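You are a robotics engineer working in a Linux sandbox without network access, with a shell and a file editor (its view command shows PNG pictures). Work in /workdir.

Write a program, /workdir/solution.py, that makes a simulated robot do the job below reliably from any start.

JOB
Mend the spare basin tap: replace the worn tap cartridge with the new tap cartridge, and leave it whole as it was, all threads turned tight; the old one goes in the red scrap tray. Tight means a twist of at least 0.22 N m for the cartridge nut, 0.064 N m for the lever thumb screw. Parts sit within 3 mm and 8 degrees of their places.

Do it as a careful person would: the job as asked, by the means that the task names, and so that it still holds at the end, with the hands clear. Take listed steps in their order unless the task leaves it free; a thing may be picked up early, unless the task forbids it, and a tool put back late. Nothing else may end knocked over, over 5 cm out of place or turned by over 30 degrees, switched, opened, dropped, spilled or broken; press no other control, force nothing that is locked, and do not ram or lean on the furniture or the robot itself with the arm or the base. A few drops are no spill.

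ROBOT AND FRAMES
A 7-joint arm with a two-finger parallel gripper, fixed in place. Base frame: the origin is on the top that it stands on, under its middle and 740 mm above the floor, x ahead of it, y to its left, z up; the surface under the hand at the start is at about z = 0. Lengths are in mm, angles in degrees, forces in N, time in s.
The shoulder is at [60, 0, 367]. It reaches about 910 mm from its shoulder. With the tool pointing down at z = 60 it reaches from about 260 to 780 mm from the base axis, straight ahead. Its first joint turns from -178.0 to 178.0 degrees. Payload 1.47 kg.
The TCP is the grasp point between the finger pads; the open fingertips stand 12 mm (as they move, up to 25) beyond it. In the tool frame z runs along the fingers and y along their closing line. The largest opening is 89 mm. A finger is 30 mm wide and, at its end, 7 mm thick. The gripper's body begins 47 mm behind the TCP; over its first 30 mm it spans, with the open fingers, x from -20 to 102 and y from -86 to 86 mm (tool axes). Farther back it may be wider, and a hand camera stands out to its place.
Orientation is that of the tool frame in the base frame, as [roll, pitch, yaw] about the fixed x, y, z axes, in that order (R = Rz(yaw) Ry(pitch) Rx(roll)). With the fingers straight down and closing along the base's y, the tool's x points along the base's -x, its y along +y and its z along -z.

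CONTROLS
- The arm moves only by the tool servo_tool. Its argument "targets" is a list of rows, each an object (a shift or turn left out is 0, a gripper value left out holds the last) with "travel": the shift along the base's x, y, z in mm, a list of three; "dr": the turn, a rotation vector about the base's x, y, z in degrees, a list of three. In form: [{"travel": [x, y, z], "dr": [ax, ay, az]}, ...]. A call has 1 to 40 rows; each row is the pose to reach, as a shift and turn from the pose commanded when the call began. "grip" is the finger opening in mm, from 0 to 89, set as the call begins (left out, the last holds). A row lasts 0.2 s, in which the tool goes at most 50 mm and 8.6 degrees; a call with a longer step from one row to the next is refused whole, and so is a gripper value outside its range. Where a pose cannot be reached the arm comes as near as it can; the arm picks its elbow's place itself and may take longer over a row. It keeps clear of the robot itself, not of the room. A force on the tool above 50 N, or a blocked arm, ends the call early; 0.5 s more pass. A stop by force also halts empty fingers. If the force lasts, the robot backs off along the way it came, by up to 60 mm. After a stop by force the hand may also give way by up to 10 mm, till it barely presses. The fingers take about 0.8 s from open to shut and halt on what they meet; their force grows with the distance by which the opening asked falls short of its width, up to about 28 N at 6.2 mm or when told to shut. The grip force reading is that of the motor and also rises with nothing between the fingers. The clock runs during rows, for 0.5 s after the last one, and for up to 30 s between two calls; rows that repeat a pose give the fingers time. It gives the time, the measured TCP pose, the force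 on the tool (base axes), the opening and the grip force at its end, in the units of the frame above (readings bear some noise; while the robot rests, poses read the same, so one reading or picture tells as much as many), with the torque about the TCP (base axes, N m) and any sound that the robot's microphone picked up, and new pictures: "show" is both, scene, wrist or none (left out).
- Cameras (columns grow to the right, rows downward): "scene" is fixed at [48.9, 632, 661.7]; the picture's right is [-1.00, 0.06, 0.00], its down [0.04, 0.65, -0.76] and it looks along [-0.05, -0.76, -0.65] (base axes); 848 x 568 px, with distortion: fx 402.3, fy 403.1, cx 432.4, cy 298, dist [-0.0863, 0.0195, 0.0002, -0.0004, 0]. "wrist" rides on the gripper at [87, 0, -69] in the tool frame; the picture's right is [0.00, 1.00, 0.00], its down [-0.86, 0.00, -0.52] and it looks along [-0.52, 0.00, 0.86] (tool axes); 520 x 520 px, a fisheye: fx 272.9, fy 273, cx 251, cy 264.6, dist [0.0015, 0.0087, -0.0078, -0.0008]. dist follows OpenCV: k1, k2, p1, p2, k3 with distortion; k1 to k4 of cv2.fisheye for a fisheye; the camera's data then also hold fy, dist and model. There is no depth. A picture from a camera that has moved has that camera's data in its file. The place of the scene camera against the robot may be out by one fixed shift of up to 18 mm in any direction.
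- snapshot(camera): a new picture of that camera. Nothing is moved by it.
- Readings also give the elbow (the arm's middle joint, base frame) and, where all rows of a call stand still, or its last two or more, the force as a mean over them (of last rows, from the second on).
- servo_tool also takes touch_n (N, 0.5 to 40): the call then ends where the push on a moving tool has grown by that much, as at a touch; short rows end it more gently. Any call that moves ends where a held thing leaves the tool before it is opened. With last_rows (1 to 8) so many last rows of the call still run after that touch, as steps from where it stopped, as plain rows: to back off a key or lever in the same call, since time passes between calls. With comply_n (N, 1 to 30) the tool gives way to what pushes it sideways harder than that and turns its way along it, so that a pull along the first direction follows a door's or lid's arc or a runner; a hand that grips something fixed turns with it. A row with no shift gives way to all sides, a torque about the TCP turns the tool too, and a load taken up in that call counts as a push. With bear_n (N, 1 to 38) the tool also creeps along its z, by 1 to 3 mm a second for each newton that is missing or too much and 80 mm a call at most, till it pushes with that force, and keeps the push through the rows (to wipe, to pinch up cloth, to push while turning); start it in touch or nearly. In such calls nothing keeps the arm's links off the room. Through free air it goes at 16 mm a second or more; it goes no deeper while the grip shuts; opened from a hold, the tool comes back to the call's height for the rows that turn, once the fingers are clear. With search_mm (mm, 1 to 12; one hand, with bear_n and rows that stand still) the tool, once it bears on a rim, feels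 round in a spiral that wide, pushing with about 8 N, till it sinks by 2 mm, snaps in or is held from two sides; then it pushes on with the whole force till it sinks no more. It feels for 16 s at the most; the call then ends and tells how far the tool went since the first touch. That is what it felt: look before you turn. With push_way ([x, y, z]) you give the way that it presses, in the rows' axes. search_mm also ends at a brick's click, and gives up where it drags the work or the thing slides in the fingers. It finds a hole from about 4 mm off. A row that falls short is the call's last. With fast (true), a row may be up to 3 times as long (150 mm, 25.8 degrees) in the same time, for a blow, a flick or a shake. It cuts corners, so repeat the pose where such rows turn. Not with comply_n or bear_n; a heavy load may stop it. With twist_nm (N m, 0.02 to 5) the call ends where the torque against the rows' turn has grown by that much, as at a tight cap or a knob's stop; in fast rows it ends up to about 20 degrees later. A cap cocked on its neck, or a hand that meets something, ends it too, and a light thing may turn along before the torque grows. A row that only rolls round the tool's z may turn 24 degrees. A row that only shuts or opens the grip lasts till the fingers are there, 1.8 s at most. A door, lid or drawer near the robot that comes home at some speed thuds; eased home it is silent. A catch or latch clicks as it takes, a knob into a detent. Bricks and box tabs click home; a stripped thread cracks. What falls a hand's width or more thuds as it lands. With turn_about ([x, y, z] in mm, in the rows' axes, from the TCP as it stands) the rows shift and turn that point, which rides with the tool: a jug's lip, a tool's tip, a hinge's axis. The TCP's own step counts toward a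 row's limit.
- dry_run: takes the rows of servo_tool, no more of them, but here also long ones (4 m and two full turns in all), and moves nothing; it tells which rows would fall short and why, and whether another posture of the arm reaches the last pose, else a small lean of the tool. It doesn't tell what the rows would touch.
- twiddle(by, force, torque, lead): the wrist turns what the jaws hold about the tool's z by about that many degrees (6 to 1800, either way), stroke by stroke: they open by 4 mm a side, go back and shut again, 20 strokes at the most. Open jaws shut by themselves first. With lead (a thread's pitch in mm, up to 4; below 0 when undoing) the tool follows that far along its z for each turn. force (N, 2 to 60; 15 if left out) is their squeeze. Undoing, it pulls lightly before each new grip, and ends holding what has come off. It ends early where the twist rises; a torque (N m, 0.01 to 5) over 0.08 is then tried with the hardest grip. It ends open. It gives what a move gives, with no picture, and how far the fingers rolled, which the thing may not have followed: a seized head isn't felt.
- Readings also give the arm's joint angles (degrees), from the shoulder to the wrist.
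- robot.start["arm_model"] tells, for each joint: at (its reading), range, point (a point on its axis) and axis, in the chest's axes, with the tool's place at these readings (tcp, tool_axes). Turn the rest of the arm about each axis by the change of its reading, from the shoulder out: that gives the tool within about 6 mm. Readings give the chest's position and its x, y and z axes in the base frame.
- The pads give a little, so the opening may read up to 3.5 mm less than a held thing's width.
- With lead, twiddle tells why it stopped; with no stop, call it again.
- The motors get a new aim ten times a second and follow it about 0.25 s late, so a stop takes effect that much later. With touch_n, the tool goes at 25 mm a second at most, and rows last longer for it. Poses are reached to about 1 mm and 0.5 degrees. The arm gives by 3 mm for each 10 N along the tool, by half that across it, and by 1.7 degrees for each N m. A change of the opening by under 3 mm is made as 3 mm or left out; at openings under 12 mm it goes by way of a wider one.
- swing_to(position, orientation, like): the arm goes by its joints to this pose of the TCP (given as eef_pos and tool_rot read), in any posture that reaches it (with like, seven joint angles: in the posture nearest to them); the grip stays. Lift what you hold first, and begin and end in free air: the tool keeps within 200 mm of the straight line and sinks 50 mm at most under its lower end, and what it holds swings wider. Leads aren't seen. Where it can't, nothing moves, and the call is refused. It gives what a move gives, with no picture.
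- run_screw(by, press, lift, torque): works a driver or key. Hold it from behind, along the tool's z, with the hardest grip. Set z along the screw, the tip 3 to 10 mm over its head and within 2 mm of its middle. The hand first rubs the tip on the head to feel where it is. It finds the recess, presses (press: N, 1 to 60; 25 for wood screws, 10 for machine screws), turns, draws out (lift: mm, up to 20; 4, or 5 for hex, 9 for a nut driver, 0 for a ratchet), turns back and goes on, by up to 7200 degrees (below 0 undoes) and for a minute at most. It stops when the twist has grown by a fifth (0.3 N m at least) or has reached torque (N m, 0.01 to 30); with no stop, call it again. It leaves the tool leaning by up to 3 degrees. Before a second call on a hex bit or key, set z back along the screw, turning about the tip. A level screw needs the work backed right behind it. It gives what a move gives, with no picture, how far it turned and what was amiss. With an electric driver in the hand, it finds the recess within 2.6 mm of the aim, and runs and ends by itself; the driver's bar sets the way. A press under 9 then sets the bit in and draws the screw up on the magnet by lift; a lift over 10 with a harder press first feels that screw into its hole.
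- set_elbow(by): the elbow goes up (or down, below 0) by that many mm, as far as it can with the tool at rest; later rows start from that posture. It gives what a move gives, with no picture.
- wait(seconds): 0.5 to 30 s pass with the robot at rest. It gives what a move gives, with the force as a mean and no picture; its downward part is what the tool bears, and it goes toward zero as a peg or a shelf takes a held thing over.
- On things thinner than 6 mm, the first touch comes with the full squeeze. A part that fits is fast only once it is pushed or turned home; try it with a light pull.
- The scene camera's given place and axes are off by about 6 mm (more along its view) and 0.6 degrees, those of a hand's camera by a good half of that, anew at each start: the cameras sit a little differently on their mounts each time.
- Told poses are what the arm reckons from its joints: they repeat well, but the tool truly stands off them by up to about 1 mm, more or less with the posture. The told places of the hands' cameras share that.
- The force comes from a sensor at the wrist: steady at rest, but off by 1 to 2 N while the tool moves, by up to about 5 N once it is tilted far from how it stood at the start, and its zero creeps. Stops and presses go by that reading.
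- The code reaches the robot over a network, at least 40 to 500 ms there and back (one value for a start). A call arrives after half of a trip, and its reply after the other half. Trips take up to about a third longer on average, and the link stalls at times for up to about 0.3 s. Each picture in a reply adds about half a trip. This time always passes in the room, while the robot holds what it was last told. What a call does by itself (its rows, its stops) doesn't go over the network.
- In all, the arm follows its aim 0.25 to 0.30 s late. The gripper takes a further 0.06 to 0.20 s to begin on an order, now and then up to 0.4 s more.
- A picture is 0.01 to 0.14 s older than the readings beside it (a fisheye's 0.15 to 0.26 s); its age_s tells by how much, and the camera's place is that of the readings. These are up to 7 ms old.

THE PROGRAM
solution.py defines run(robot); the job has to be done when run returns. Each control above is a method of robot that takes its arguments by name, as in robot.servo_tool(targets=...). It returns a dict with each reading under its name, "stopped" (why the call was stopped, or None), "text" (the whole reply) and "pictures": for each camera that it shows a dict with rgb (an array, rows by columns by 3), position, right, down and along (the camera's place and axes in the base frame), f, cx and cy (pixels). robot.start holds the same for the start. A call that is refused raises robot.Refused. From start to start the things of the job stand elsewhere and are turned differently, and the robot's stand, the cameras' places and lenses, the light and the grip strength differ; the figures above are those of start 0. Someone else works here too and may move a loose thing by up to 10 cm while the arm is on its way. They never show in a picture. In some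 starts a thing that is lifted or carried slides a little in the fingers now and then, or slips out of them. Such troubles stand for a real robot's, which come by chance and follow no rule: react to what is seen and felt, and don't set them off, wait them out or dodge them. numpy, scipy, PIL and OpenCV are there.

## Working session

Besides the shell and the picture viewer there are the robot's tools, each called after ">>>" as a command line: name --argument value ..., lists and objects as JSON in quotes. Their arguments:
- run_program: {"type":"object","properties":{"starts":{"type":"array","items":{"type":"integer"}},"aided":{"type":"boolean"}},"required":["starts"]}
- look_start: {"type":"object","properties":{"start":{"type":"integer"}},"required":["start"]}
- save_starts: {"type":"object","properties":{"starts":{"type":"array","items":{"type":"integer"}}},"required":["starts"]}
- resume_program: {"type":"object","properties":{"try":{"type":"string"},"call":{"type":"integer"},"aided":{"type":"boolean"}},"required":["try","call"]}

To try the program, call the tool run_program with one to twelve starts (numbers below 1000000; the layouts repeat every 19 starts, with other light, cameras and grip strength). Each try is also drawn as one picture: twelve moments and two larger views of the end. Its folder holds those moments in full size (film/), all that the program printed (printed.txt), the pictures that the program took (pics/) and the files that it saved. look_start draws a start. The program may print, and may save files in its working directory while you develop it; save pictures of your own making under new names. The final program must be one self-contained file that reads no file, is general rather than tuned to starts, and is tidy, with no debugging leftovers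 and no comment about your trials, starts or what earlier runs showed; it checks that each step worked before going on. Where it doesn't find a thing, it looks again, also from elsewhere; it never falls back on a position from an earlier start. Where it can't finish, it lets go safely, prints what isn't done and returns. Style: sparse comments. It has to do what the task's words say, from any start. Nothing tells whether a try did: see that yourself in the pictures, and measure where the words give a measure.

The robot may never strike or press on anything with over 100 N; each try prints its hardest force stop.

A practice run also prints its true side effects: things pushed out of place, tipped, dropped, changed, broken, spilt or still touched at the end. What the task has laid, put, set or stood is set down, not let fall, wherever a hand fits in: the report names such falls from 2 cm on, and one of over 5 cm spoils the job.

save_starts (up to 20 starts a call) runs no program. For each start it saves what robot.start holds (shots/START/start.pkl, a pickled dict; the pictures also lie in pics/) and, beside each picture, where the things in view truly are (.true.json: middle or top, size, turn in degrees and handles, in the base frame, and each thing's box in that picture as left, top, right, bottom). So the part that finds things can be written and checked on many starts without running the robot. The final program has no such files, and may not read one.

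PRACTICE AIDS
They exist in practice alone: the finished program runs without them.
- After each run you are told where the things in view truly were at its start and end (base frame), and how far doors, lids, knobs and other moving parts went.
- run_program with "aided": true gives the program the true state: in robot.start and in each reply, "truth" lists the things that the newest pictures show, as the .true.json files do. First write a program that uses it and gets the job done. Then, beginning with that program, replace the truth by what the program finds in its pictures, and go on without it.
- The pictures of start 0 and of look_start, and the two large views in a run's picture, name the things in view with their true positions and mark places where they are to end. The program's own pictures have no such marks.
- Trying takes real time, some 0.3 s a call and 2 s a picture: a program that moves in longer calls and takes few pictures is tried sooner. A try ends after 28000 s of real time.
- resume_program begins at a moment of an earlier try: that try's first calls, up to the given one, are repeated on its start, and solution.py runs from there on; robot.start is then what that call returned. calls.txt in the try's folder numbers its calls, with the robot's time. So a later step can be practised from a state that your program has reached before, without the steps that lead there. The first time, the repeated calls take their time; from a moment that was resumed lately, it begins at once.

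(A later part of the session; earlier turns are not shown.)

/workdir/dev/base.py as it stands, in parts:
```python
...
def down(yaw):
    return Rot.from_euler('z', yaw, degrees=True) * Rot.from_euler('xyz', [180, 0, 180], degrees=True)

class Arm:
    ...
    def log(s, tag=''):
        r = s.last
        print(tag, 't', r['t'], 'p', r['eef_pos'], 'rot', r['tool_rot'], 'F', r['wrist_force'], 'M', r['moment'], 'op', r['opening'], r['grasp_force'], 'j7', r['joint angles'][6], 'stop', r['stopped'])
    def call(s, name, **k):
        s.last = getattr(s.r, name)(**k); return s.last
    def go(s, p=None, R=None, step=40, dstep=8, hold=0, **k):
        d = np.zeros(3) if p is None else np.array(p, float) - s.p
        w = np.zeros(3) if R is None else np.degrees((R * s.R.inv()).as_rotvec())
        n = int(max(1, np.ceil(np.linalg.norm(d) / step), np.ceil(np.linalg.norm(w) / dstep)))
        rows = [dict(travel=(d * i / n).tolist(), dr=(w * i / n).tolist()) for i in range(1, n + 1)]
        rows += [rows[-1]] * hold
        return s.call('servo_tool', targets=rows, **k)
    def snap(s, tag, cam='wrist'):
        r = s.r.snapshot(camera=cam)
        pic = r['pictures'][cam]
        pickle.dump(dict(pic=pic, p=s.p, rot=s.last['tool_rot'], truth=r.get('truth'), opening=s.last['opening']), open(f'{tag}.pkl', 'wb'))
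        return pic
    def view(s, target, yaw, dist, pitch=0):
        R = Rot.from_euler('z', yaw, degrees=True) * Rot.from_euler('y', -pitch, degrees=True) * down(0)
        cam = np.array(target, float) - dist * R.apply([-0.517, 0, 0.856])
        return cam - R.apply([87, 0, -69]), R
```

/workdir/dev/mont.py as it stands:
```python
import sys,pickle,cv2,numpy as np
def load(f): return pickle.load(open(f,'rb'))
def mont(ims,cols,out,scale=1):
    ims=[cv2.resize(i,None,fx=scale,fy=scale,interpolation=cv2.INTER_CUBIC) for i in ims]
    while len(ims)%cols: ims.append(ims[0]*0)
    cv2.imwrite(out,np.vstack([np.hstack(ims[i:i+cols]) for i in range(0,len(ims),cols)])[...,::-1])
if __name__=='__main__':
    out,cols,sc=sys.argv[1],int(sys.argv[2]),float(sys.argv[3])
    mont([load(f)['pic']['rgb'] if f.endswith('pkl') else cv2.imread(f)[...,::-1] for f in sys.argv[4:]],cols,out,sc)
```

View /tmp/a.png

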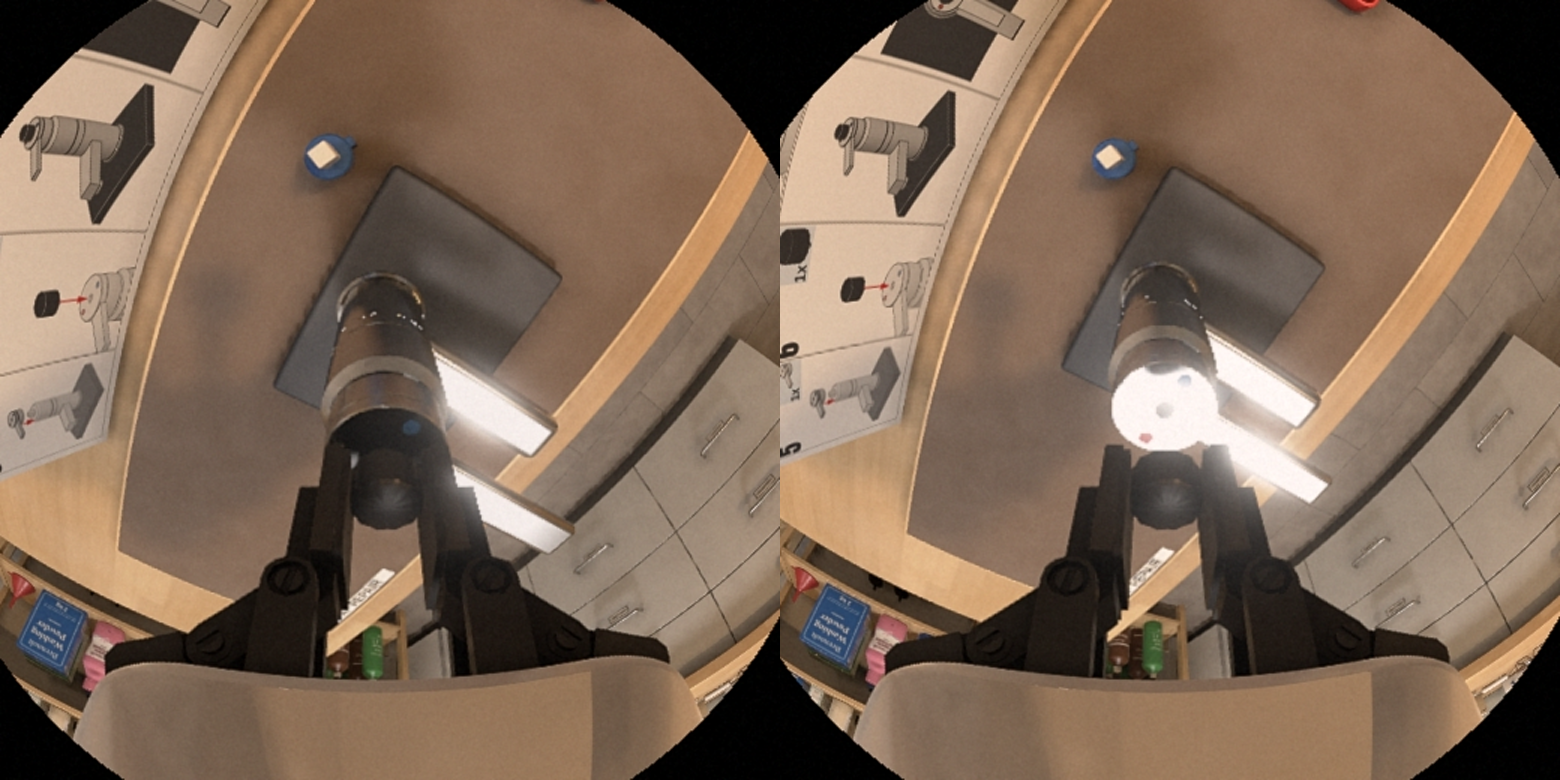

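```bash
cd /workdir; cat >> dev/base.py <<'EOF'
def short(r):
    return [l for l in r['text'].split('\n') if not l.startswith(('chest','elbow','joint angles','t:','eef','tool_rot','wrist_f','moment','opening','grasp_f'))]
def tr(robot):
    d=robot.snapshot(camera='wrist')['truth']
    for t in d:
        if not any(w in t['name'] for w in ('tray','board','leaflet','spare','shirt')): print('     ',t['name'],t.get('centre'),t.get('size'),t.get('yaw'),t.get('tilt'),t.get('foot_top_z'))
T = np.array([569,46,0.]); u=np.array([.707,-.707,0]); n=np.array([.707,.707,0]); Z=np.array([0,0,1.])
EOF
cat > dev/e5.py <<'EOF'
def run(robot):
    a = Arm(robot)
    P=T+u*130-n*80
    a.go(P+Z*240,down(-45)); a.go(P+Z*55,hold=1)
    a.go(P+Z*35,step=2,touch_n=2); a.log('set')
    a.go(grip=36,hold=5); a.snap('a'); a.go(P+Z*90,step=10,hold=2); a.snap('b'); tr(robot)
    a.go(P+Z*240); a.go(T+Z*240,down(-135),grip=60)
    a.go(T+Z*174,step=10,hold=2); a.log('at hub')
    a.go(grip=0,hold=6); a.log('grip'); 
    for k in range(8):
        a.go(a.p+Z*3,hold=1); a.log('up')
    a.go(T+Z*230,hold=2); a.snap('c'); tr(robot)
    P=T+u*190-n*80
    a.go(P+Z*230); a.go(P+Z*55,hold=1)
    a.go(P+Z*30,step=2,touch_n=2); a.log('set')
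    a.go(grip=60,hold=5); a.go(P+Z*90,step=10,hold=2); a.snap('d'); tr(robot)
    a.go(P+Z*220);a.go(T+Z*220,down(-45),hold=2);a.snap('e')
    p,R=a.view(T+Z*140,-45,150,15); a.go(p,R,hold=2); a.snap('f'); tr(robot)
    a.go(T+Z*220,down(-45),grip=70)
    a.go(T+Z*140,step=10,hold=2); a.log('at dome')
    a.go(grip=0,hold=6); a.log('grip'); 
    for k in range(4):
        a.go(a.p+Z*1.5,hold=1); a.log('up')
        if a.last['wrist_force'][2]<-8: break
    tr(robot)
EOF
cat dev/base.py dev/e5.py > solution.py
```

```text
(no output)
```

>>> resume_program --try "006_start4" --call 43 --aided true

```text
start 4: the program ran to its end; ended at 213 s after 44 calls; force stops 0; side effects: wt dome is still touched; picture: runs/007_start4/film.png
truly, at the start (base frame, mm): new tap cartridge middle [468.0, 46.0, 45.0], turned -159.0 degrees; tap dome middle [569.0, 46.0, 127.0], turned 135.0 degrees; tap lever middle [592.0, 69.0, 162.0], turned 135.0 degrees; lever thumb screw middle [569.0, 46.0, 172.0], turned 135.0 degrees; red scrap tray inside top [318.0, 247.0, 16.0], turned 135.0 degrees; red scrap tray middle [318.0, 247.0, 23.0], turned 135.0 degrees; spare basin tap middle [596.0, 73.0, 66.0], turned 135.0 degrees; tap repair board middle [580.0, 57.0, 6.0], turned 135.0 degrees; tap leaflet middle [402.0, -158.0, 133.0], turned 135.0 degrees
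truly, at the end (base frame, mm): new tap cartridge middle [468.0, 46.0, 45.0], turned -159.0 degrees; cartridge nut middle [569.0, 46.0, 124.0], turned 135.0 degrees; tap dome middle [569.0, 46.0, 132.0], turned 135.0 degrees; tap lever middle [670.0, -122.0, 27.0], turned 135.0 degrees; lever thumb screw middle [605.0, -103.0, 22.0], turned 154.0 degrees; worn tap cartridge middle [570.0, 47.0, 127.0], turned 135.0 degrees; red scrap tray inside top [318.0, 248.0, 16.0], turned 135.0 degrees; spare basin tap middle [596.0, 73.0, 66.0], turned 135.0 degrees; tap repair board middle [580.0, 57.0, 6.0], turned 135.0 degrees; tap leaflet middle [402.0, -158.0, 133.0], turned 135.0 degrees; red scrap tray middle [318.0, 248.0, 23.0], turned 135.0 degrees
 0 [107.0, 146.0]
      tap lever [592.0, 69.0, 217.0] [42.0, 105.0, 30.0] 135.0 0 [202.0, 232.0]
      lever thumb screw [605.0, -103.0, 22.0] [22.0, 22.0, 20.0] 154.0 0 [12.0, 32.0]
set t 191.4 p [647.1, -145.4, 40.1] rot [179.9, -0.2, 44.8] F [0.4, 0.1, 0.1] M [-0.03, 0.0, 0.0] op 42.1 27.4 j7 -60.9 stop stopped in row 10: the force on the tool changed by as much as was asked; the commanded pose now lies on the row's line, as far along as the tool got
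      new tap cartridge [468.0, 46.0, 45.0] [25.0, 28.0, 65.0] -159.0 0 [12.0, 77.0]
      tap dome [569.0, 46.0, 127.0] [49.0, 48.0, 39.0] 135.0 0 [107.0, 146.0]
      tap lever [670.0, -122.0, 27.0] [42.0, 105.0, 30.0] 135.0 0 [12.0, 42.0]
      lever thumb screw [605.0, -103.0, 22.0] [22.0, 22.0, 20.0] 154.0 0 [12.0, 32.0]
      new tap cartridge [468.0, 46.0, 45.0] [25.0, 28.0, 65.0] -159.0 0 [12.0, 77.0]
      cartridge nut [569.0, 46.0, 124.0] [41.0, 41.0, 25.0] 135.0 0 [112.0, 137.0]
      tap dome [569.0, 46.0, 127.0] [49.0, 48.0, 39.0] 135.0 0 [107.0, 146.0]
      tap lever [670.0, -122.0, 27.0] [42.0, 105.0, 30.0] 135.0 0 [12.0, 42.0]
      lever thumb screw [605.0, -103.0, 22.0] [22.0, 22.0, 20.0] 154.0 0 [12.0, 32.0]
      worn tap cartridge [570.0, 47.0, 127.0] [25.0, 28.0, 65.0] 135.0 0 [95.0, 160.0]
at dome t 206.2 p [568.8, 46.0, 139.5] rot [-179.8, 0.1, 134.9] F [-0.5, 0.3, 0.0] M [-0.03, -0.08, 0.02] op 70.5 0.0 j7 -122.4 stop None
grip t 208.6 p [568.3, 45.7, 139.6] rot [-179.9, 0.1, 134.9] F [-0.2, -0.4, 0.2] M [0.03, -0.04, 0.03] op 47.6 27.9 j7 -122.5 stop None
up t 209.6 p [568.6, 45.8, 140.9] rot [-179.9, 0.1, 134.9] F [-0.1, 0.3, 0.7] M [-0.02, 0.01, 0.0] op 47.6 27.6 j7 -122.5 stop None
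up t 210.6 p [568.8, 45.7, 141.8] rot [-179.9, 0.1, 134.9] F [0.1, 0.4, -0.2] M [-0.04, 0.01, 0.0] op 47.6 27.8 j7 -122.5 stop None
up t 211.6 p [568.6, 45.9, 143.9] rot [-179.9, 0.1, 134.9] F [0.0, 0.4, 0.0] M [-0.04, 0.01, 0.0] op 47.6 27.4 j7 -122.6 stop None
up t 212.6 p [568.4, 45.9, 144.8] rot [-179.9, 0.1, 134.9] F [0.1, 0.4, -0.3] M [-0.04, 0.02, -0.01] op 47.6 27.6 j7 -122.6 stop None
      new tap cartridge [468.0, 46.0, 45.0] [25.0, 28.0, 65.0] -159.0 0 [12.0, 77.0]
      cartridge nut [569.0, 46.0, 124.0] [41.0, 41.0, 25.0] 135.0 0 [112.0, 137.0]
      tap dome [569.0, 46.0, 132.0] [49.0, 48.0, 39.0] 135.0 0 [112.0, 151.0]
      tap lever [670.0, -122.0, 27.0] [42.0, 105.0, 30.0] 135.0 0 [12.0, 42.0]
      worn tap cartridge [570.0, 47.0, 127.0] [25.0, 28.0, 65.0] 135.0 0 [95.0, 160.0]
```

```bash
cd /workdir; cut -c1-130 runs/007_start4/printed.txt | head -24; python3 dev/mont.py /tmp/a.png 3 1.25 runs/007_start4/[a-f].pkl; tail -3 runs/007_start4/calls.txt
```

```text
set t 162.1 p [604.8, -103.2, 44.4] rot [-179.8, 0.2, 135.3] F [-0.1, 0.1, 0.8] M [0.01, 0.03, 0.02] op 21.6 27.7 j7 -141.6 stop s
      new tap cartridge [468.0, 46.0, 45.0] [25.0, 28.0, 65.0] -159.0 0 [12.0, 77.0]
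      tap dome [569.0, 46.0, 127.0] [49.0, 48.0, 39.0] 135.0 0 [107.0, 146.0]
      tap lever [592.0, 69.0, 162.0] [42.0, 105.0, 30.0] 135.0 0 [147.0, 176.0]
      lever thumb screw [605.0, -103.0, 22.0] [22.0, 22.0, 20.0] 154.0 0 [12.0, 32.0]
at hub t 173.3 p [569.0, 45.6, 173.6] rot [-180.0, 0.0, 44.8] F [0.0, 0.1, 0.1] M [0.0, 0.01, 0.01] op 60.3 0.1 j7 -38.8 stop None
grip t 175.7 p [569.1, 45.6, 173.8] rot [-180.0, -0.1, 44.8] F [0.0, 0.2, 0.3] M [-0.02, 0.0, 0.01] op 42.1 27.4 j7 -38.8 stop Non
up t 176.7 p [569.0, 45.6, 173.8] rot [-180.0, -0.1, 44.8] F [3.3, 0.5, -5.8] M [-0.02, -0.09, 0.01] op 42.1 28.3 j7 -38.8 stop No
up t 177.7 p [568.8, 45.4, 179.9] rot [179.9, -0.1, 44.8] F [0.0, 0.2, -0.9] M [-0.03, 0.01, 0.01] op 42.1 27.7 j7 -38.8 stop None
up t 178.7 p [568.9, 45.4, 182.2] rot [179.9, -0.2, 44.8] F [-0.2, 0.7, -0.9] M [-0.1, 0.0, 0.0] op 42.1 28.0 j7 -38.8 stop None
up t 179.7 p [568.6, 45.4, 186.0] rot [179.9, -0.2, 44.8] F [0.0, 0.3, -1.2] M [-0.04, 0.02, 0.0] op 42.1 27.5 j7 -38.9 stop None
up t 180.7 p [568.2, 46.1, 189.2] rot [179.9, -0.1, 44.8] F [0.0, 0.3, -1.0] M [-0.05, 0.01, 0.0] op 42.1 27.6 j7 -38.8 stop None
up t 181.7 p [568.1, 45.8, 192.0] rot [179.9, -0.1, 44.8] F [-0.2, 0.2, -1.0] M [-0.02, -0.01, 0.01] op 42.1 28.3 j7 -38.8 stop No
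up t 182.7 p [568.9, 46.4, 194.6] rot [179.9, -0.2, 44.8] F [0.0, 0.7, -0.9] M [-0.1, 0.02, 0.0] op 42.1 27.7 j7 -38.8 stop None
up t 183.7 p [568.4, 46.3, 198.7] rot [179.9, -0.2, 44.8] F [0.1, -0.1, -1.1] M [0.02, 0.03, 0.01] op 42.1 27.8 j7 -38.8 stop None
      new tap cartridge [468.0, 46.0, 45.0] [25.0, 28.0, 65.0] -159.0 0 [12.0, 77.0]
      tap dome [569.0, 46.0, 127.0] [49.0, 48.0, 39.0] 135.0 0 [107.0, 146.0]
      tap lever [592.0, 69.0, 217.0] [42.0, 105.0, 30.0] 135.0 0 [202.0, 232.0]
      lever thumb screw [605.0, -103.0, 22.0] [22.0, 22.0, 20.0] 154.0 0 [12.0, 32.0]
set t 191.4 p [647.1, -145.4, 40.1] rot [179.9, -0.2, 44.8] F [0.4, 0.1, 0.1] M [-0.03, 0.0, 0.0] op 42.1 27.4 j7 -60.9 stop stopp
      new tap cartridge [468.0, 46.0, 45.0] [25.0, 28.0, 65.0] -159.0 0 [12.0, 77.0]
      tap dome [569.0, 46.0, 127.0] [49.0, 48.0, 39.0] 135.0 0 [107.0, 146.0]
      tap lever [670.0, -122.0, 27.0] [42.0, 105.0, 30.0] 135.0 0 [12.0, 42.0]
      lever thumb screw [605.0, -103.0, 22.0] [22.0, 22.0, 20.0] 154.0 0 [12.0, 32.0]
85 211.6 s servo_tool
86 212.6 s servo_tool
87 212.8 s snapshot
```

View /tmp/a.png

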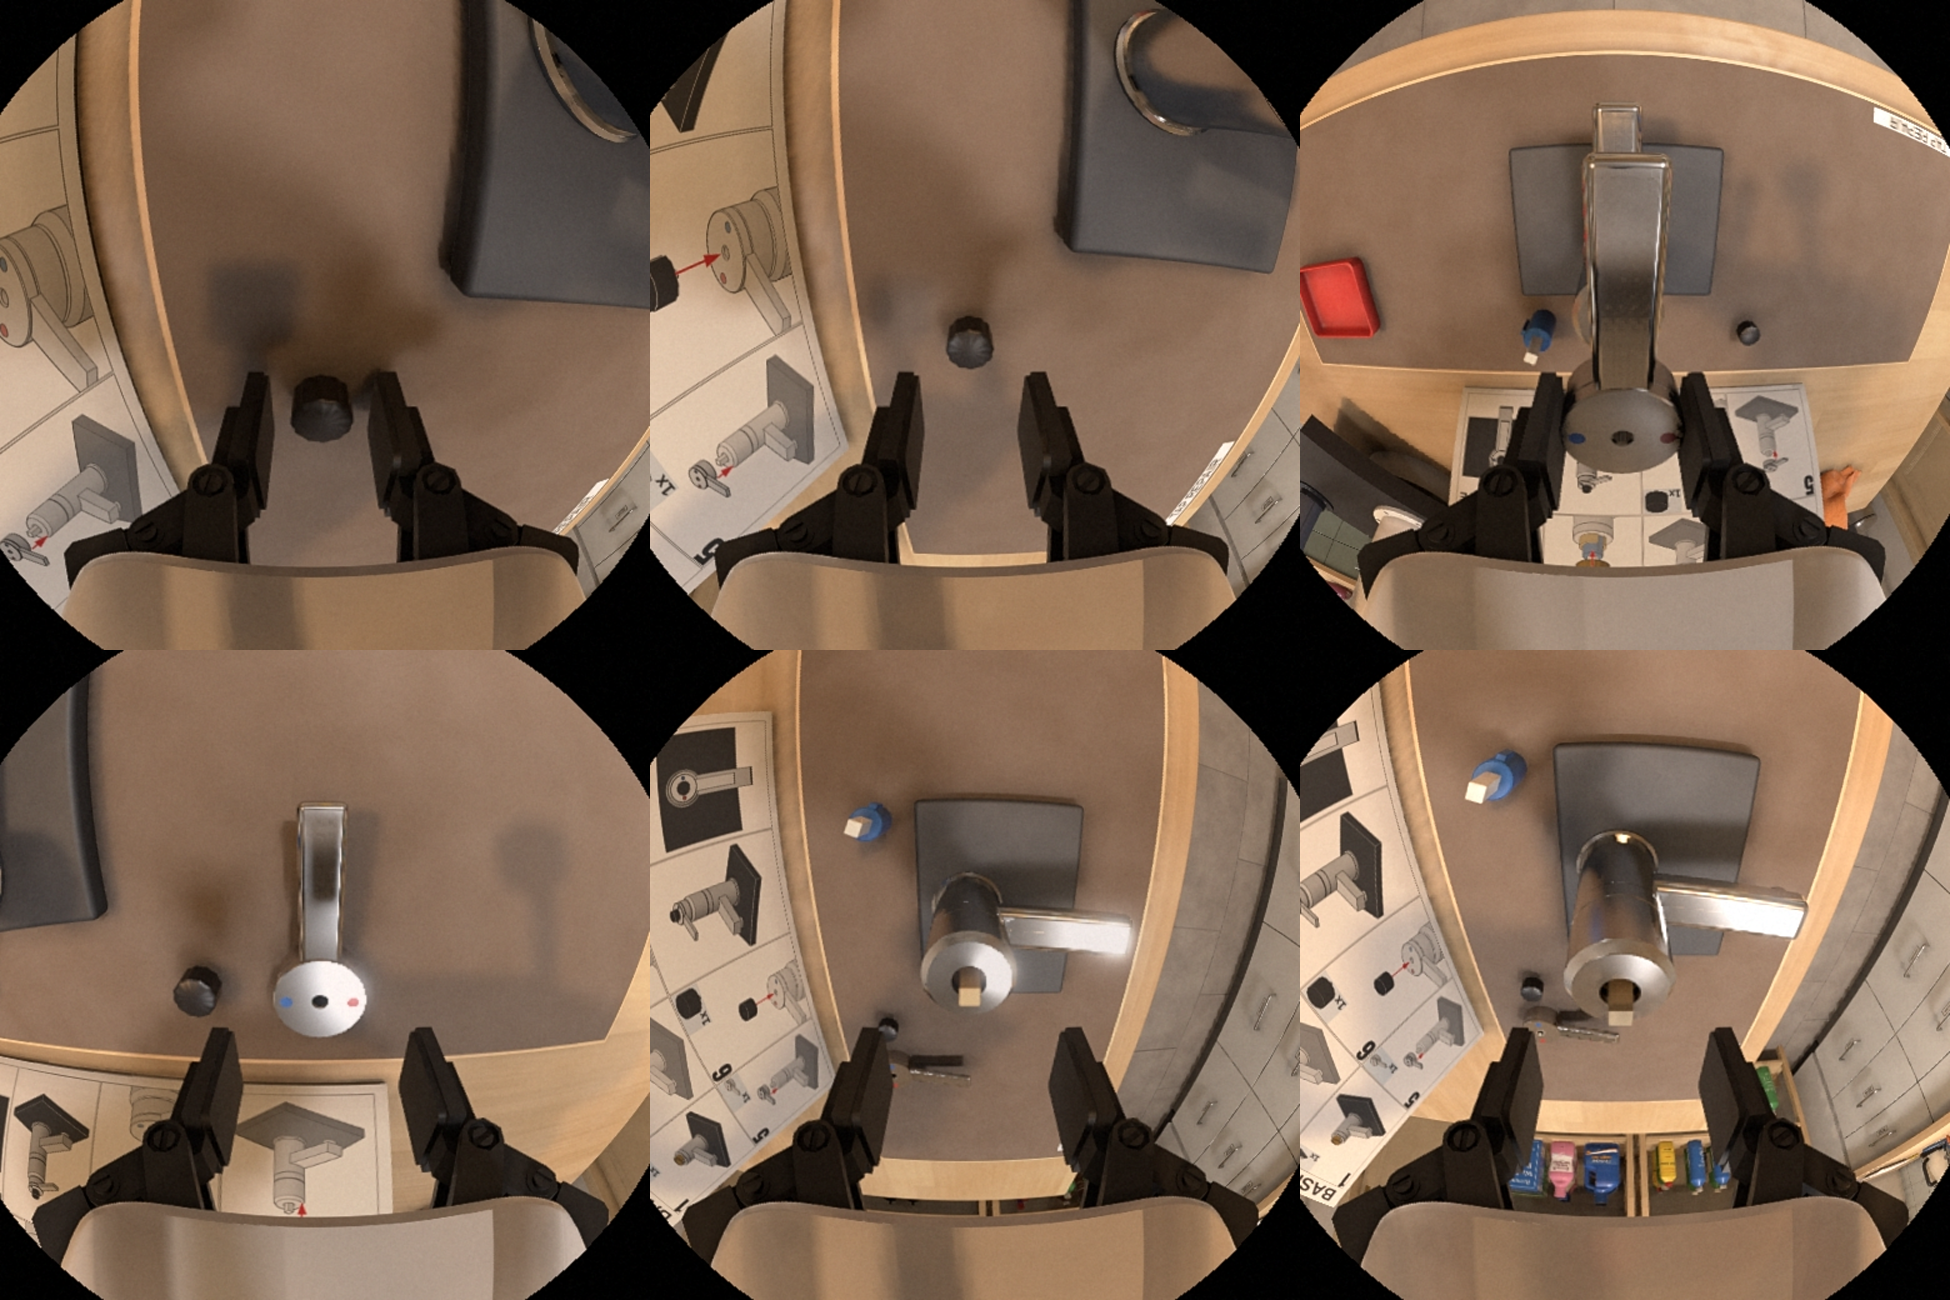

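```bash
cd /workdir; cat > dev/e6.py <<'EOF'
def run(robot):
    a = Arm(robot)
    a.go(T+Z*215,step=10,hold=2); a.snap('a'); a.log('dome')
    P=T+u*140+n*40
    a.go(P+Z*215); a.go(P+Z*60,hold=1)
    a.go(P+Z*30,step=2,touch_n=2); a.log('set')
    a.go(grip=66,hold=5); a.go(P+Z*100,step=10,hold=2); a.snap('b'); 
    a.go(P+Z*220);a.go(T+Z*215,down(-45),hold=2);a.snap('c')
    a.go(T+Z*141,step=10,hold=2,grip=60); a.log('at nut')
    a.go(grip=0,hold=6); a.log('grip'); 
    for i in range(6):
        a.call('twiddle',by=-360,force=28,lead=-1.5); a.log('tw'); print(short(a.last)); tr(robot)
        if a.last['grasp_force']>3: break
    a.go(T+Z*215,step=10,hold=2); a.snap('d'); a.log('nut')
    P=T+u*210+n*20
    a.go(P+Z*215,down(-45)); a.go(P+Z*55,hold=1)
    a.go(P+Z*30,step=2,touch_n=2); a.log('set')
    a.go(grip=60,hold=5); a.go(P+Z*100,step=10,hold=2); a.snap('e'); 
    a.go(P+Z*220);a.go(T+Z*200,down(-135),hold=2);a.snap('f')
    p,R=a.view(T+Z*125,-135,150,20); a.go(p,R,hold=2); a.snap('g'); tr(robot)
    a.go(T+Z*200,down(-135),hold=2)
EOF
cat dev/base.py dev/e6.py > solution.py
```

```text
(no output)
```

>>> resume_program --try "007_start4" --call 86 --aided true

```text
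start 4: the program ran to its end; ended at 398 s after 36 calls; force stops 0; side effects: none; picture: runs/008_start4/film.png
truly, at the start (base frame, mm): new tap cartridge middle [468.0, 46.0, 45.0], turned -159.0 degrees; tap dome middle [569.0, 46.0, 127.0], turned 135.0 degrees; tap lever middle [592.0, 69.0, 162.0], turned 135.0 degrees; lever thumb screw middle [569.0, 46.0, 172.0], turned 135.0 degrees; red scrap tray inside top [318.0, 247.0, 16.0], turned 135.0 degrees; red scrap tray middle [318.0, 247.0, 23.0], turned 135.0 degrees; spare basin tap middle [596.0, 73.0, 66.0], turned 135.0 degrees; tap repair board middle [580.0, 57.0, 6.0], turned 135.0 degrees; tap leaflet middle [402.0, -158.0, 133.0], turned 135.0 degrees
truly, at the end (base frame, mm): new tap cartridge middle [468.0, 46.0, 45.0], turned -159.0 degrees; cartridge nut middle [733.0, -90.0, 28.0], turned 138.0 degrees; tap dome middle [697.0, -25.0, 32.0], turned 135.0 degrees; tap lever middle [673.0, -118.0, 22.0], turned 135.0 degrees; lever thumb screw middle [605.0, -103.0, 22.0], turned 154.0 degrees; worn tap cartridge middle [570.0, 47.0, 128.0], turned 135.0 degrees; red scrap tray inside top [318.0, 248.0, 16.0], turned 135.0 degrees; spare basin tap middle [596.0, 73.0, 66.0], turned 135.0 degrees; tap repair board middle [580.0, 57.0, 6.0], turned 135.0 degrees; tap leaflet middle [402.0, -158.0, 133.0], turned 135.0 degrees; red scrap tray middle [318.0, 248.0, 23.0], turned 135.0 degrees
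0, 127.0] [41.0, 41.0, 25.0] 135.0 0 [115.0, 140.0]
      tap dome [697.0, -25.0, 32.0] [49.0, 48.0, 39.0] 135.0 0 [12.0, 51.0]
      tap lever [670.0, -121.0, 27.0] [42.0, 105.0, 30.0] 135.0 0 [12.0, 42.0]
      worn tap cartridge [570.0, 47.0, 128.0] [25.0, 28.0, 65.0] 135.0 0 [95.0, 160.0]
tw t 336.6 p [569.0, 45.6, 145.7] rot [179.0, 0.6, 135.7] F [-0.4, 0.2, 0.0] M [-0.01, -0.05, 0.02] op 61.6 0.0 j7 -119.4 stop None
['mean force: [-0.44, 0.12, 0.15]', 'fingers rolled: -360.0', 'strokes: 3']
      new tap cartridge [468.0, 46.0, 45.0] [25.0, 28.0, 65.0] -159.0 0 [12.0, 77.0]
      cartridge nut [569.0, 46.0, 129.0] [41.0, 41.0, 25.0] 136.0 0 [116.0, 141.0]
      tap dome [697.0, -25.0, 32.0] [49.0, 48.0, 39.0] 135.0 0 [12.0, 51.0]
      tap lever [670.0, -121.0, 27.0] [42.0, 105.0, 30.0] 135.0 0 [12.0, 42.0]
      worn tap cartridge [570.0, 47.0, 128.0] [25.0, 28.0, 65.0] 135.0 0 [95.0, 160.0]
tw t 377.9 p [567.5, 46.4, 156.3] rot [179.2, 0.7, 134.8] F [-0.4, 0.3, -0.7] M [-0.04, -0.06, 0.0] op 41.6 25.0 j7 -118.5 stop it has come off its thread and is still held
['fingers rolled: -360.0', 'strokes: 4', 'stopped: it has come off its thread and is still held']
      new tap cartridge [468.0, 46.0, 45.0] [25.0, 28.0, 65.0] -159.0 0 [12.0, 77.0]
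      cartridge nut [569.0, 46.0, 135.0] [41.0, 41.0, 25.0] 139.0 0 [123.0, 148.0]
      tap dome [697.0, -25.0, 32.0] [49.0, 48.0, 39.0] 135.0 0 [12.0, 51.0]
      tap lever [670.0, -121.0, 27.0] [42.0, 105.0, 30.0] 135.0 0 [12.0, 42.0]
      worn tap cartridge [570.0, 47.0, 128.0] [25.0, 28.0, 65.0] 135.0 0 [95.0, 160.0]
nut t 380.2 p [569.2, 46.3, 215.1] rot [179.2, 0.7, 134.8] F [0.0, -0.1, -0.8] M [0.03, -0.01, 0.0] op 41.6 25.8 j7 -121.9 stop None
set t 384.9 p [731.8, -89.2, 52.6] rot [179.9, 0.1, 134.9] F [0.7, -0.1, -0.1] M [0.02, 0.05, 0.02] op 41.6 25.2 j7 -133.2 stop stopped in row 3: the force on the tool changed by as much as was asked; the commanded pose now lies on the row's line, as far along as the tool got
      new tap cartridge [468.0, 46.0, 45.0] [25.0, 28.0, 65.0] -159.0 0 [12.0, 77.0]
      cartridge nut [733.0, -90.0, 28.0] [41.0, 41.0, 25.0] 138.0 11 [11.0, 46.0]
      tap dome [697.0, -25.0, 32.0] [49.0, 48.0, 39.0] 135.0 0 [12.0, 51.0]
      tap lever [673.0, -118.0, 22.0] [42.0, 105.0, 30.0] 135.0 20 [-10.0, 54.0]
      lever thumb screw [605.0, -103.0, 22.0] [22.0, 22.0, 20.0] 154.0 0 [12.0, 32.0]
      worn tap cartridge [570.0, 47.0, 128.0] [25.0, 28.0, 65.0] 135.0 0 [95.0, 160.0]
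```

```bash
cd /workdir; cut -c1-150 runs/008_start4/printed.txt | grep -v -E "new tap|lever|dome \[" | head -24; python3 dev/mont.py /tmp/a.png 4 0.95 runs/008_start4/[a-g].pkl; tail -3 runs/008_start4/calls.txt
```

```text
dome t 215.3 p [569.3, 46.1, 215.4] rot [179.9, -0.1, 135.0] F [-0.2, 0.2, -0.2] M [-0.01, -0.03, 0.01] op 47.6 28.2 j7 -125.6 stop None
set t 221.2 p [696.7, -24.4, 43.8] rot [179.9, -0.1, 135.0] F [-0.8, 0.0, 0.4] M [0.03, -0.06, 0.0] op 47.6 28.1 j7 -131.0 stop stopped in row 11: the
at nut t 231.6 p [568.9, 45.8, 141.2] rot [-179.9, 0.3, 135.0] F [-0.2, 0.0, -0.1] M [0.01, -0.02, 0.0] op 60.1 0.0 j7 -122.2 stop None
grip t 234.0 p [569.1, 45.9, 141.3] rot [-180.0, 0.3, 135.0] F [0.7, 0.2, 0.0] M [0.22, -0.28, 0.07] op 40.8 27.7 j7 -122.3 stop None
tw t 267.7 p [569.5, 46.0, 142.7] rot [-179.6, 0.5, 135.0] F [0.0, -0.3, -0.3] M [0.05, 0.01, 0.01] op 61.1 0.1 j7 -119.7 stop None
['mean force: [0.14, -0.26, -0.26]', 'fingers rolled: -360.0', 'strokes: 3']
      cartridge nut [569.0, 46.0, 126.0] [41.0, 41.0, 25.0] 135.0 0 [113.0, 138.0]
      worn tap cartridge [570.0, 47.0, 128.0] [25.0, 28.0, 65.0] 135.0 0 [95.0, 160.0]
tw t 301.8 p [568.8, 46.1, 143.8] rot [179.7, 0.8, 135.0] F [-0.2, 0.0, 0.1] M [0.02, -0.02, 0.01] op 61.1 0.1 j7 -118.6 stop None
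['mean force: [-0.2, 0.05, 0.03]', 'fingers rolled: -360.0', 'strokes: 3']
      cartridge nut [569.0, 46.0, 127.0] [41.0, 41.0, 25.0] 135.0 0 [115.0, 140.0]
      worn tap cartridge [570.0, 47.0, 128.0] [25.0, 28.0, 65.0] 135.0 0 [95.0, 160.0]
tw t 336.6 p [569.0, 45.6, 145.7] rot [179.0, 0.6, 135.7] F [-0.4, 0.2, 0.0] M [-0.01, -0.05, 0.02] op 61.6 0.0 j7 -119.4 stop None
['mean force: [-0.44, 0.12, 0.15]', 'fingers rolled: -360.0', 'strokes: 3']
      cartridge nut [569.0, 46.0, 129.0] [41.0, 41.0, 25.0] 136.0 0 [116.0, 141.0]
      worn tap cartridge [570.0, 47.0, 128.0] [25.0, 28.0, 65.0] 135.0 0 [95.0, 160.0]
tw t 377.9 p [567.5, 46.4, 156.3] rot [179.2, 0.7, 134.8] F [-0.4, 0.3, -0.7] M [-0.04, -0.06, 0.0] op 41.6 25.0 j7 -118.5 stop it has come off its th
['fingers rolled: -360.0', 'strokes: 4', 'stopped: it has come off its thread and is still held']
      cartridge nut [569.0, 46.0, 135.0] [41.0, 41.0, 25.0] 139.0 0 [123.0, 148.0]
      worn tap cartridge [570.0, 47.0, 128.0] [25.0, 28.0, 65.0] 135.0 0 [95.0, 160.0]
nut t 380.2 p [569.2, 46.3, 215.1] rot [179.2, 0.7, 134.8] F [0.0, -0.1, -0.8] M [0.03, -0.01, 0.0] op 41.6 25.8 j7 -121.9 stop None
set t 384.9 p [731.8, -89.2, 52.6] rot [179.9, 0.1, 134.9] F [0.7, -0.1, -0.1] M [0.02, 0.05, 0.02] op 41.6 25.2 j7 -133.2 stop stopped in row 3: the 
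      cartridge nut [733.0, -90.0, 28.0] [41.0, 41.0, 25.0] 138.0 11 [11.0, 46.0]
      worn tap cartridge [570.0, 47.0, 128.0] [25.0, 28.0, 65.0] 135.0 0 [95.0, 160.0]
120 396.0 s snapshot
121 396.1 s snapshot
122 397.7 s servo_tool
```

View /tmp/a.png

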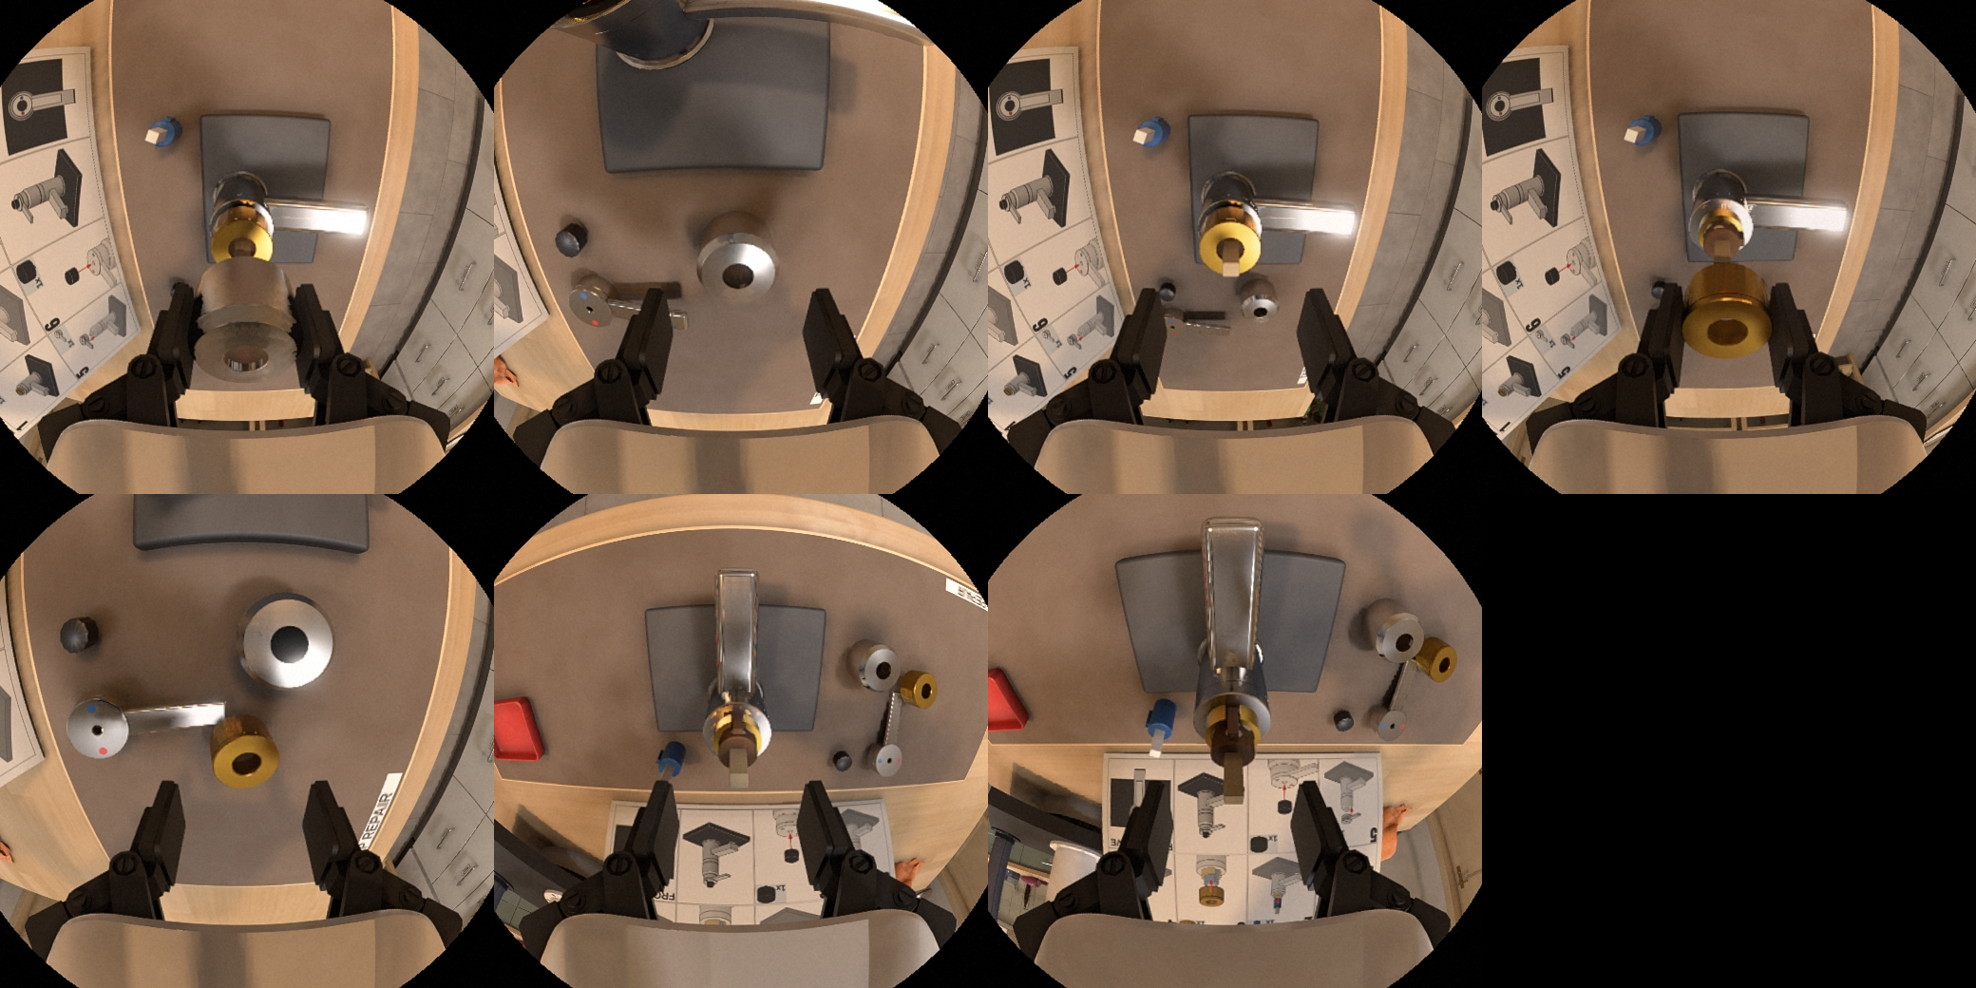

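```bash
cd /workdir; cat > dev/e7.py <<'EOF'
def run(robot):
    a = Arm(robot)
    a.go(T+Z*195,down(-135),grip=18,hold=4)
    a.go(T+Z*150,step=2,touch_n=2); a.log('body top')
    a.go(T+Z*164,hold=1)
    a.go(grip=0,hold=6); a.log('grip'); a.snap('a')
    for k in range(12):
        a.go(a.p+Z*3,hold=1); a.log('up')
    a.go(T+Z*215,step=10,hold=2); a.snap('b')
    P=np.array([318,247,0.])
    a.go(P+Z*215); a.go(P+Z*100,hold=1)
    a.go(P+Z*60,step=2,touch_n=2); a.log('set')
    a.go(grip=30,hold=5); a.go(P+Z*130,step=10,hold=2); a.snap('c'); 
    a.go(P+Z*200); a.go(T+Z*170,hold=2); a.snap('d')
    p,R=a.view(T+Z*119,-135,150,-20); a.go(p,R,hold=2); a.snap('e')
    a.go(T+Z*200,down(-135))
    ang=-159-90
    C=np.array([468,46,0.])-1.5*np.array([np.cos(np.radians(ang)),np.sin(np.radians(ang)),0])
    a.go(C+Z*200,down(ang+180)); a.go(C+Z*120,hold=2); a.snap('f')
    a.go(C+Z*81,step=10,hold=2); a.log('at new')
    a.go(grip=0,hold=6); a.log('grip'); a.snap('g')
    a.go(C+Z*215); a.go(T+Z*215,down(-135)); a.go(T+Z*195,hold=2); a.log('over'); a.snap('h'); tr(robot)
    for k in range(14):
        a.go(T+Z*(a.p[2]-3),touch_n=10,step=1); a.log('dn')
        if a.last['stopped']: break
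    tr(robot)
EOF
cat dev/base.py dev/e7.py > solution.py
```

```text
(no output)
```

>>> resume_program --try "008_start4" --call 122 --aided true

```text
start 4: the program ran to its end; ended at 472 s after 57 calls; force stops 0; side effects: wt new is still touched; picture: runs/009_start4/film.png
truly, at the start (base frame, mm): new tap cartridge middle [468.0, 46.0, 45.0], turned -159.0 degrees; tap dome middle [569.0, 46.0, 127.0], turned 135.0 degrees; tap lever middle [592.0, 69.0, 162.0], turned 135.0 degrees; lever thumb screw middle [569.0, 46.0, 172.0], turned 135.0 degrees; red scrap tray inside top [318.0, 247.0, 16.0], turned 135.0 degrees; red scrap tray middle [318.0, 247.0, 23.0], turned 135.0 degrees; spare basin tap middle [596.0, 73.0, 66.0], turned 135.0 degrees; tap repair board middle [580.0, 57.0, 6.0], turned 135.0 degrees; tap leaflet middle [402.0, -158.0, 133.0], turned 135.0 degrees
truly, at the end (base frame, mm): new tap cartridge middle [571.0, 47.0, 127.0], turned 135.0 degrees; cartridge nut middle [734.0, -90.0, 28.0], turned 135.0 degrees; tap dome middle [697.0, -25.0, 32.0], turned 135.0 degrees; tap lever middle [673.0, -118.0, 22.0], turned 135.0 degrees; lever thumb screw middle [605.0, -103.0, 22.0], turned 154.0 degrees; worn tap cartridge middle [320.0, 249.0, 49.0], turned 135.0 degrees; red scrap tray inside top [318.0, 248.0, 16.0], turned 135.0 degrees; spare basin tap middle [596.0, 73.0, 66.0], turned 135.0 degrees; tap repair board middle [580.0, 57.0, 6.0], turned 135.0 degrees; tap leaflet middle [402.0, -158.0, 133.0], turned 135.0 degrees; red scrap tray middle [318.0, 248.0, 23.0], turned 135.0 degrees
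      lever thumb screw [605.0, -103.0, 22.0] [22.0, 22.0, 20.0] 154.0 0 [12.0, 32.0]
      worn tap cartridge [320.0, 249.0, 49.0] [25.0, 28.0, 65.0] 135.0 0 [16.0, 81.0]
dn t 453.8 p [569.2, 46.2, 192.7] rot [180.0, -0.1, 45.0] F [-0.1, -0.2, -0.3] M [0.04, 0.0, 0.01] op 9.9 27.6 j7 -33.9 stop None
dn t 455.3 p [568.6, 46.6, 188.3] rot [-179.9, 0.0, 45.0] F [-0.4, -0.3, -0.2] M [0.06, -0.06, 0.01] op 9.9 27.4 j7 -33.8 stop None
dn t 456.7 p [568.9, 45.5, 185.8] rot [-179.9, -0.1, 45.0] F [-0.2, -0.1, 0.1] M [0.03, -0.01, 0.01] op 9.9 27.8 j7 -33.8 stop None
dn t 458.1 p [569.7, 45.8, 183.5] rot [-179.9, 0.0, 45.0] F [-0.5, -0.3, 0.0] M [0.01, 0.0, 0.01] op 9.9 27.9 j7 -33.6 stop None
dn t 459.6 p [568.9, 46.1, 179.8] rot [180.0, -0.1, 45.0] F [0.0, -0.2, -0.4] M [0.01, 0.0, -0.01] op 9.9 27.9 j7 -33.5 stop None
dn t 461.0 p [569.0, 46.2, 177.4] rot [-179.9, -0.1, 45.0] F [0.0, -0.2, -0.3] M [0.01, 0.01, 0.0] op 9.9 27.9 j7 -33.4 stop None
dn t 462.4 p [568.7, 45.9, 173.5] rot [-179.9, 0.0, 45.0] F [-0.1, 0.0, -0.3] M [-0.02, -0.02, 0.01] op 9.9 27.6 j7 -33.3 stop None
dn t 463.8 p [568.6, 46.0, 171.0] rot [-179.9, -0.1, 45.0] F [-0.2, -0.1, -0.3] M [0.0, -0.05, 0.0] op 9.9 28.1 j7 -33.2 stop None
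dn t 465.2 p [569.2, 46.1, 168.1] rot [-179.9, 0.0, 45.0] F [-0.2, -0.4, -0.2] M [0.04, -0.01, 0.01] op 9.9 28.0 j7 -33.0 stop None
dn t 466.6 p [569.3, 46.1, 165.5] rot [-179.9, -0.1, 45.0] F [-0.5, 0.0, -0.2] M [-0.01, -0.05, 0.01] op 9.9 27.6 j7 -32.9 stop None
dn t 468.0 p [569.5, 46.1, 164.1] rot [-179.9, 0.0, 45.0] F [-1.9, -0.2, 4.5] M [-0.02, 0.1, 0.0] op 9.9 28.0 j7 -32.9 stop None
dn t 469.4 p [569.5, 46.0, 164.1] rot [-179.9, -0.1, 45.1] F [-3.0, 0.0, 9.4] M [0.0, 0.16, 0.0] op 9.9 27.3 j7 -32.9 stop None
dn t 470.8 p [569.6, 46.0, 164.1] rot [179.9, -0.1, 45.0] F [-3.8, -0.8, 14.2] M [-0.04, 0.21, 0.01] op 9.9 28.2 j7 -32.8 stop None
dn t 472.2 p [570.0, 45.8, 164.0] rot [179.9, -0.1, 45.0] F [-6.5, -1.2, 20.0] M [-0.05, 0.33, 0.0] op 9.9 28.0 j7 -32.7 stop None
      new tap cartridge [571.0, 47.0, 127.0] [25.0, 28.0, 65.0] 135.0 0 [95.0, 160.0]
      cartridge nut [734.0, -90.0, 28.0] [41.0, 41.0, 25.0] 135.0 10 [11.0, 46.0]
      tap dome [697.0, -25.0, 32.0] [49.0, 48.0, 39.0] 135.0 0 [12.0, 51.0]
      tap lever [673.0, -118.0, 22.0] [42.0, 105.0, 30.0] 135.0 20 [-10.0, 54.0]
      lever thumb screw [605.0, -103.0, 22.0] [22.0, 22.0, 20.0] 154.0 0 [12.0, 32.0]
      worn tap cartridge [320.0, 249.0, 49.0] [25.0, 28.0, 65.0] 135.0 0 [16.0, 81.0]
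```

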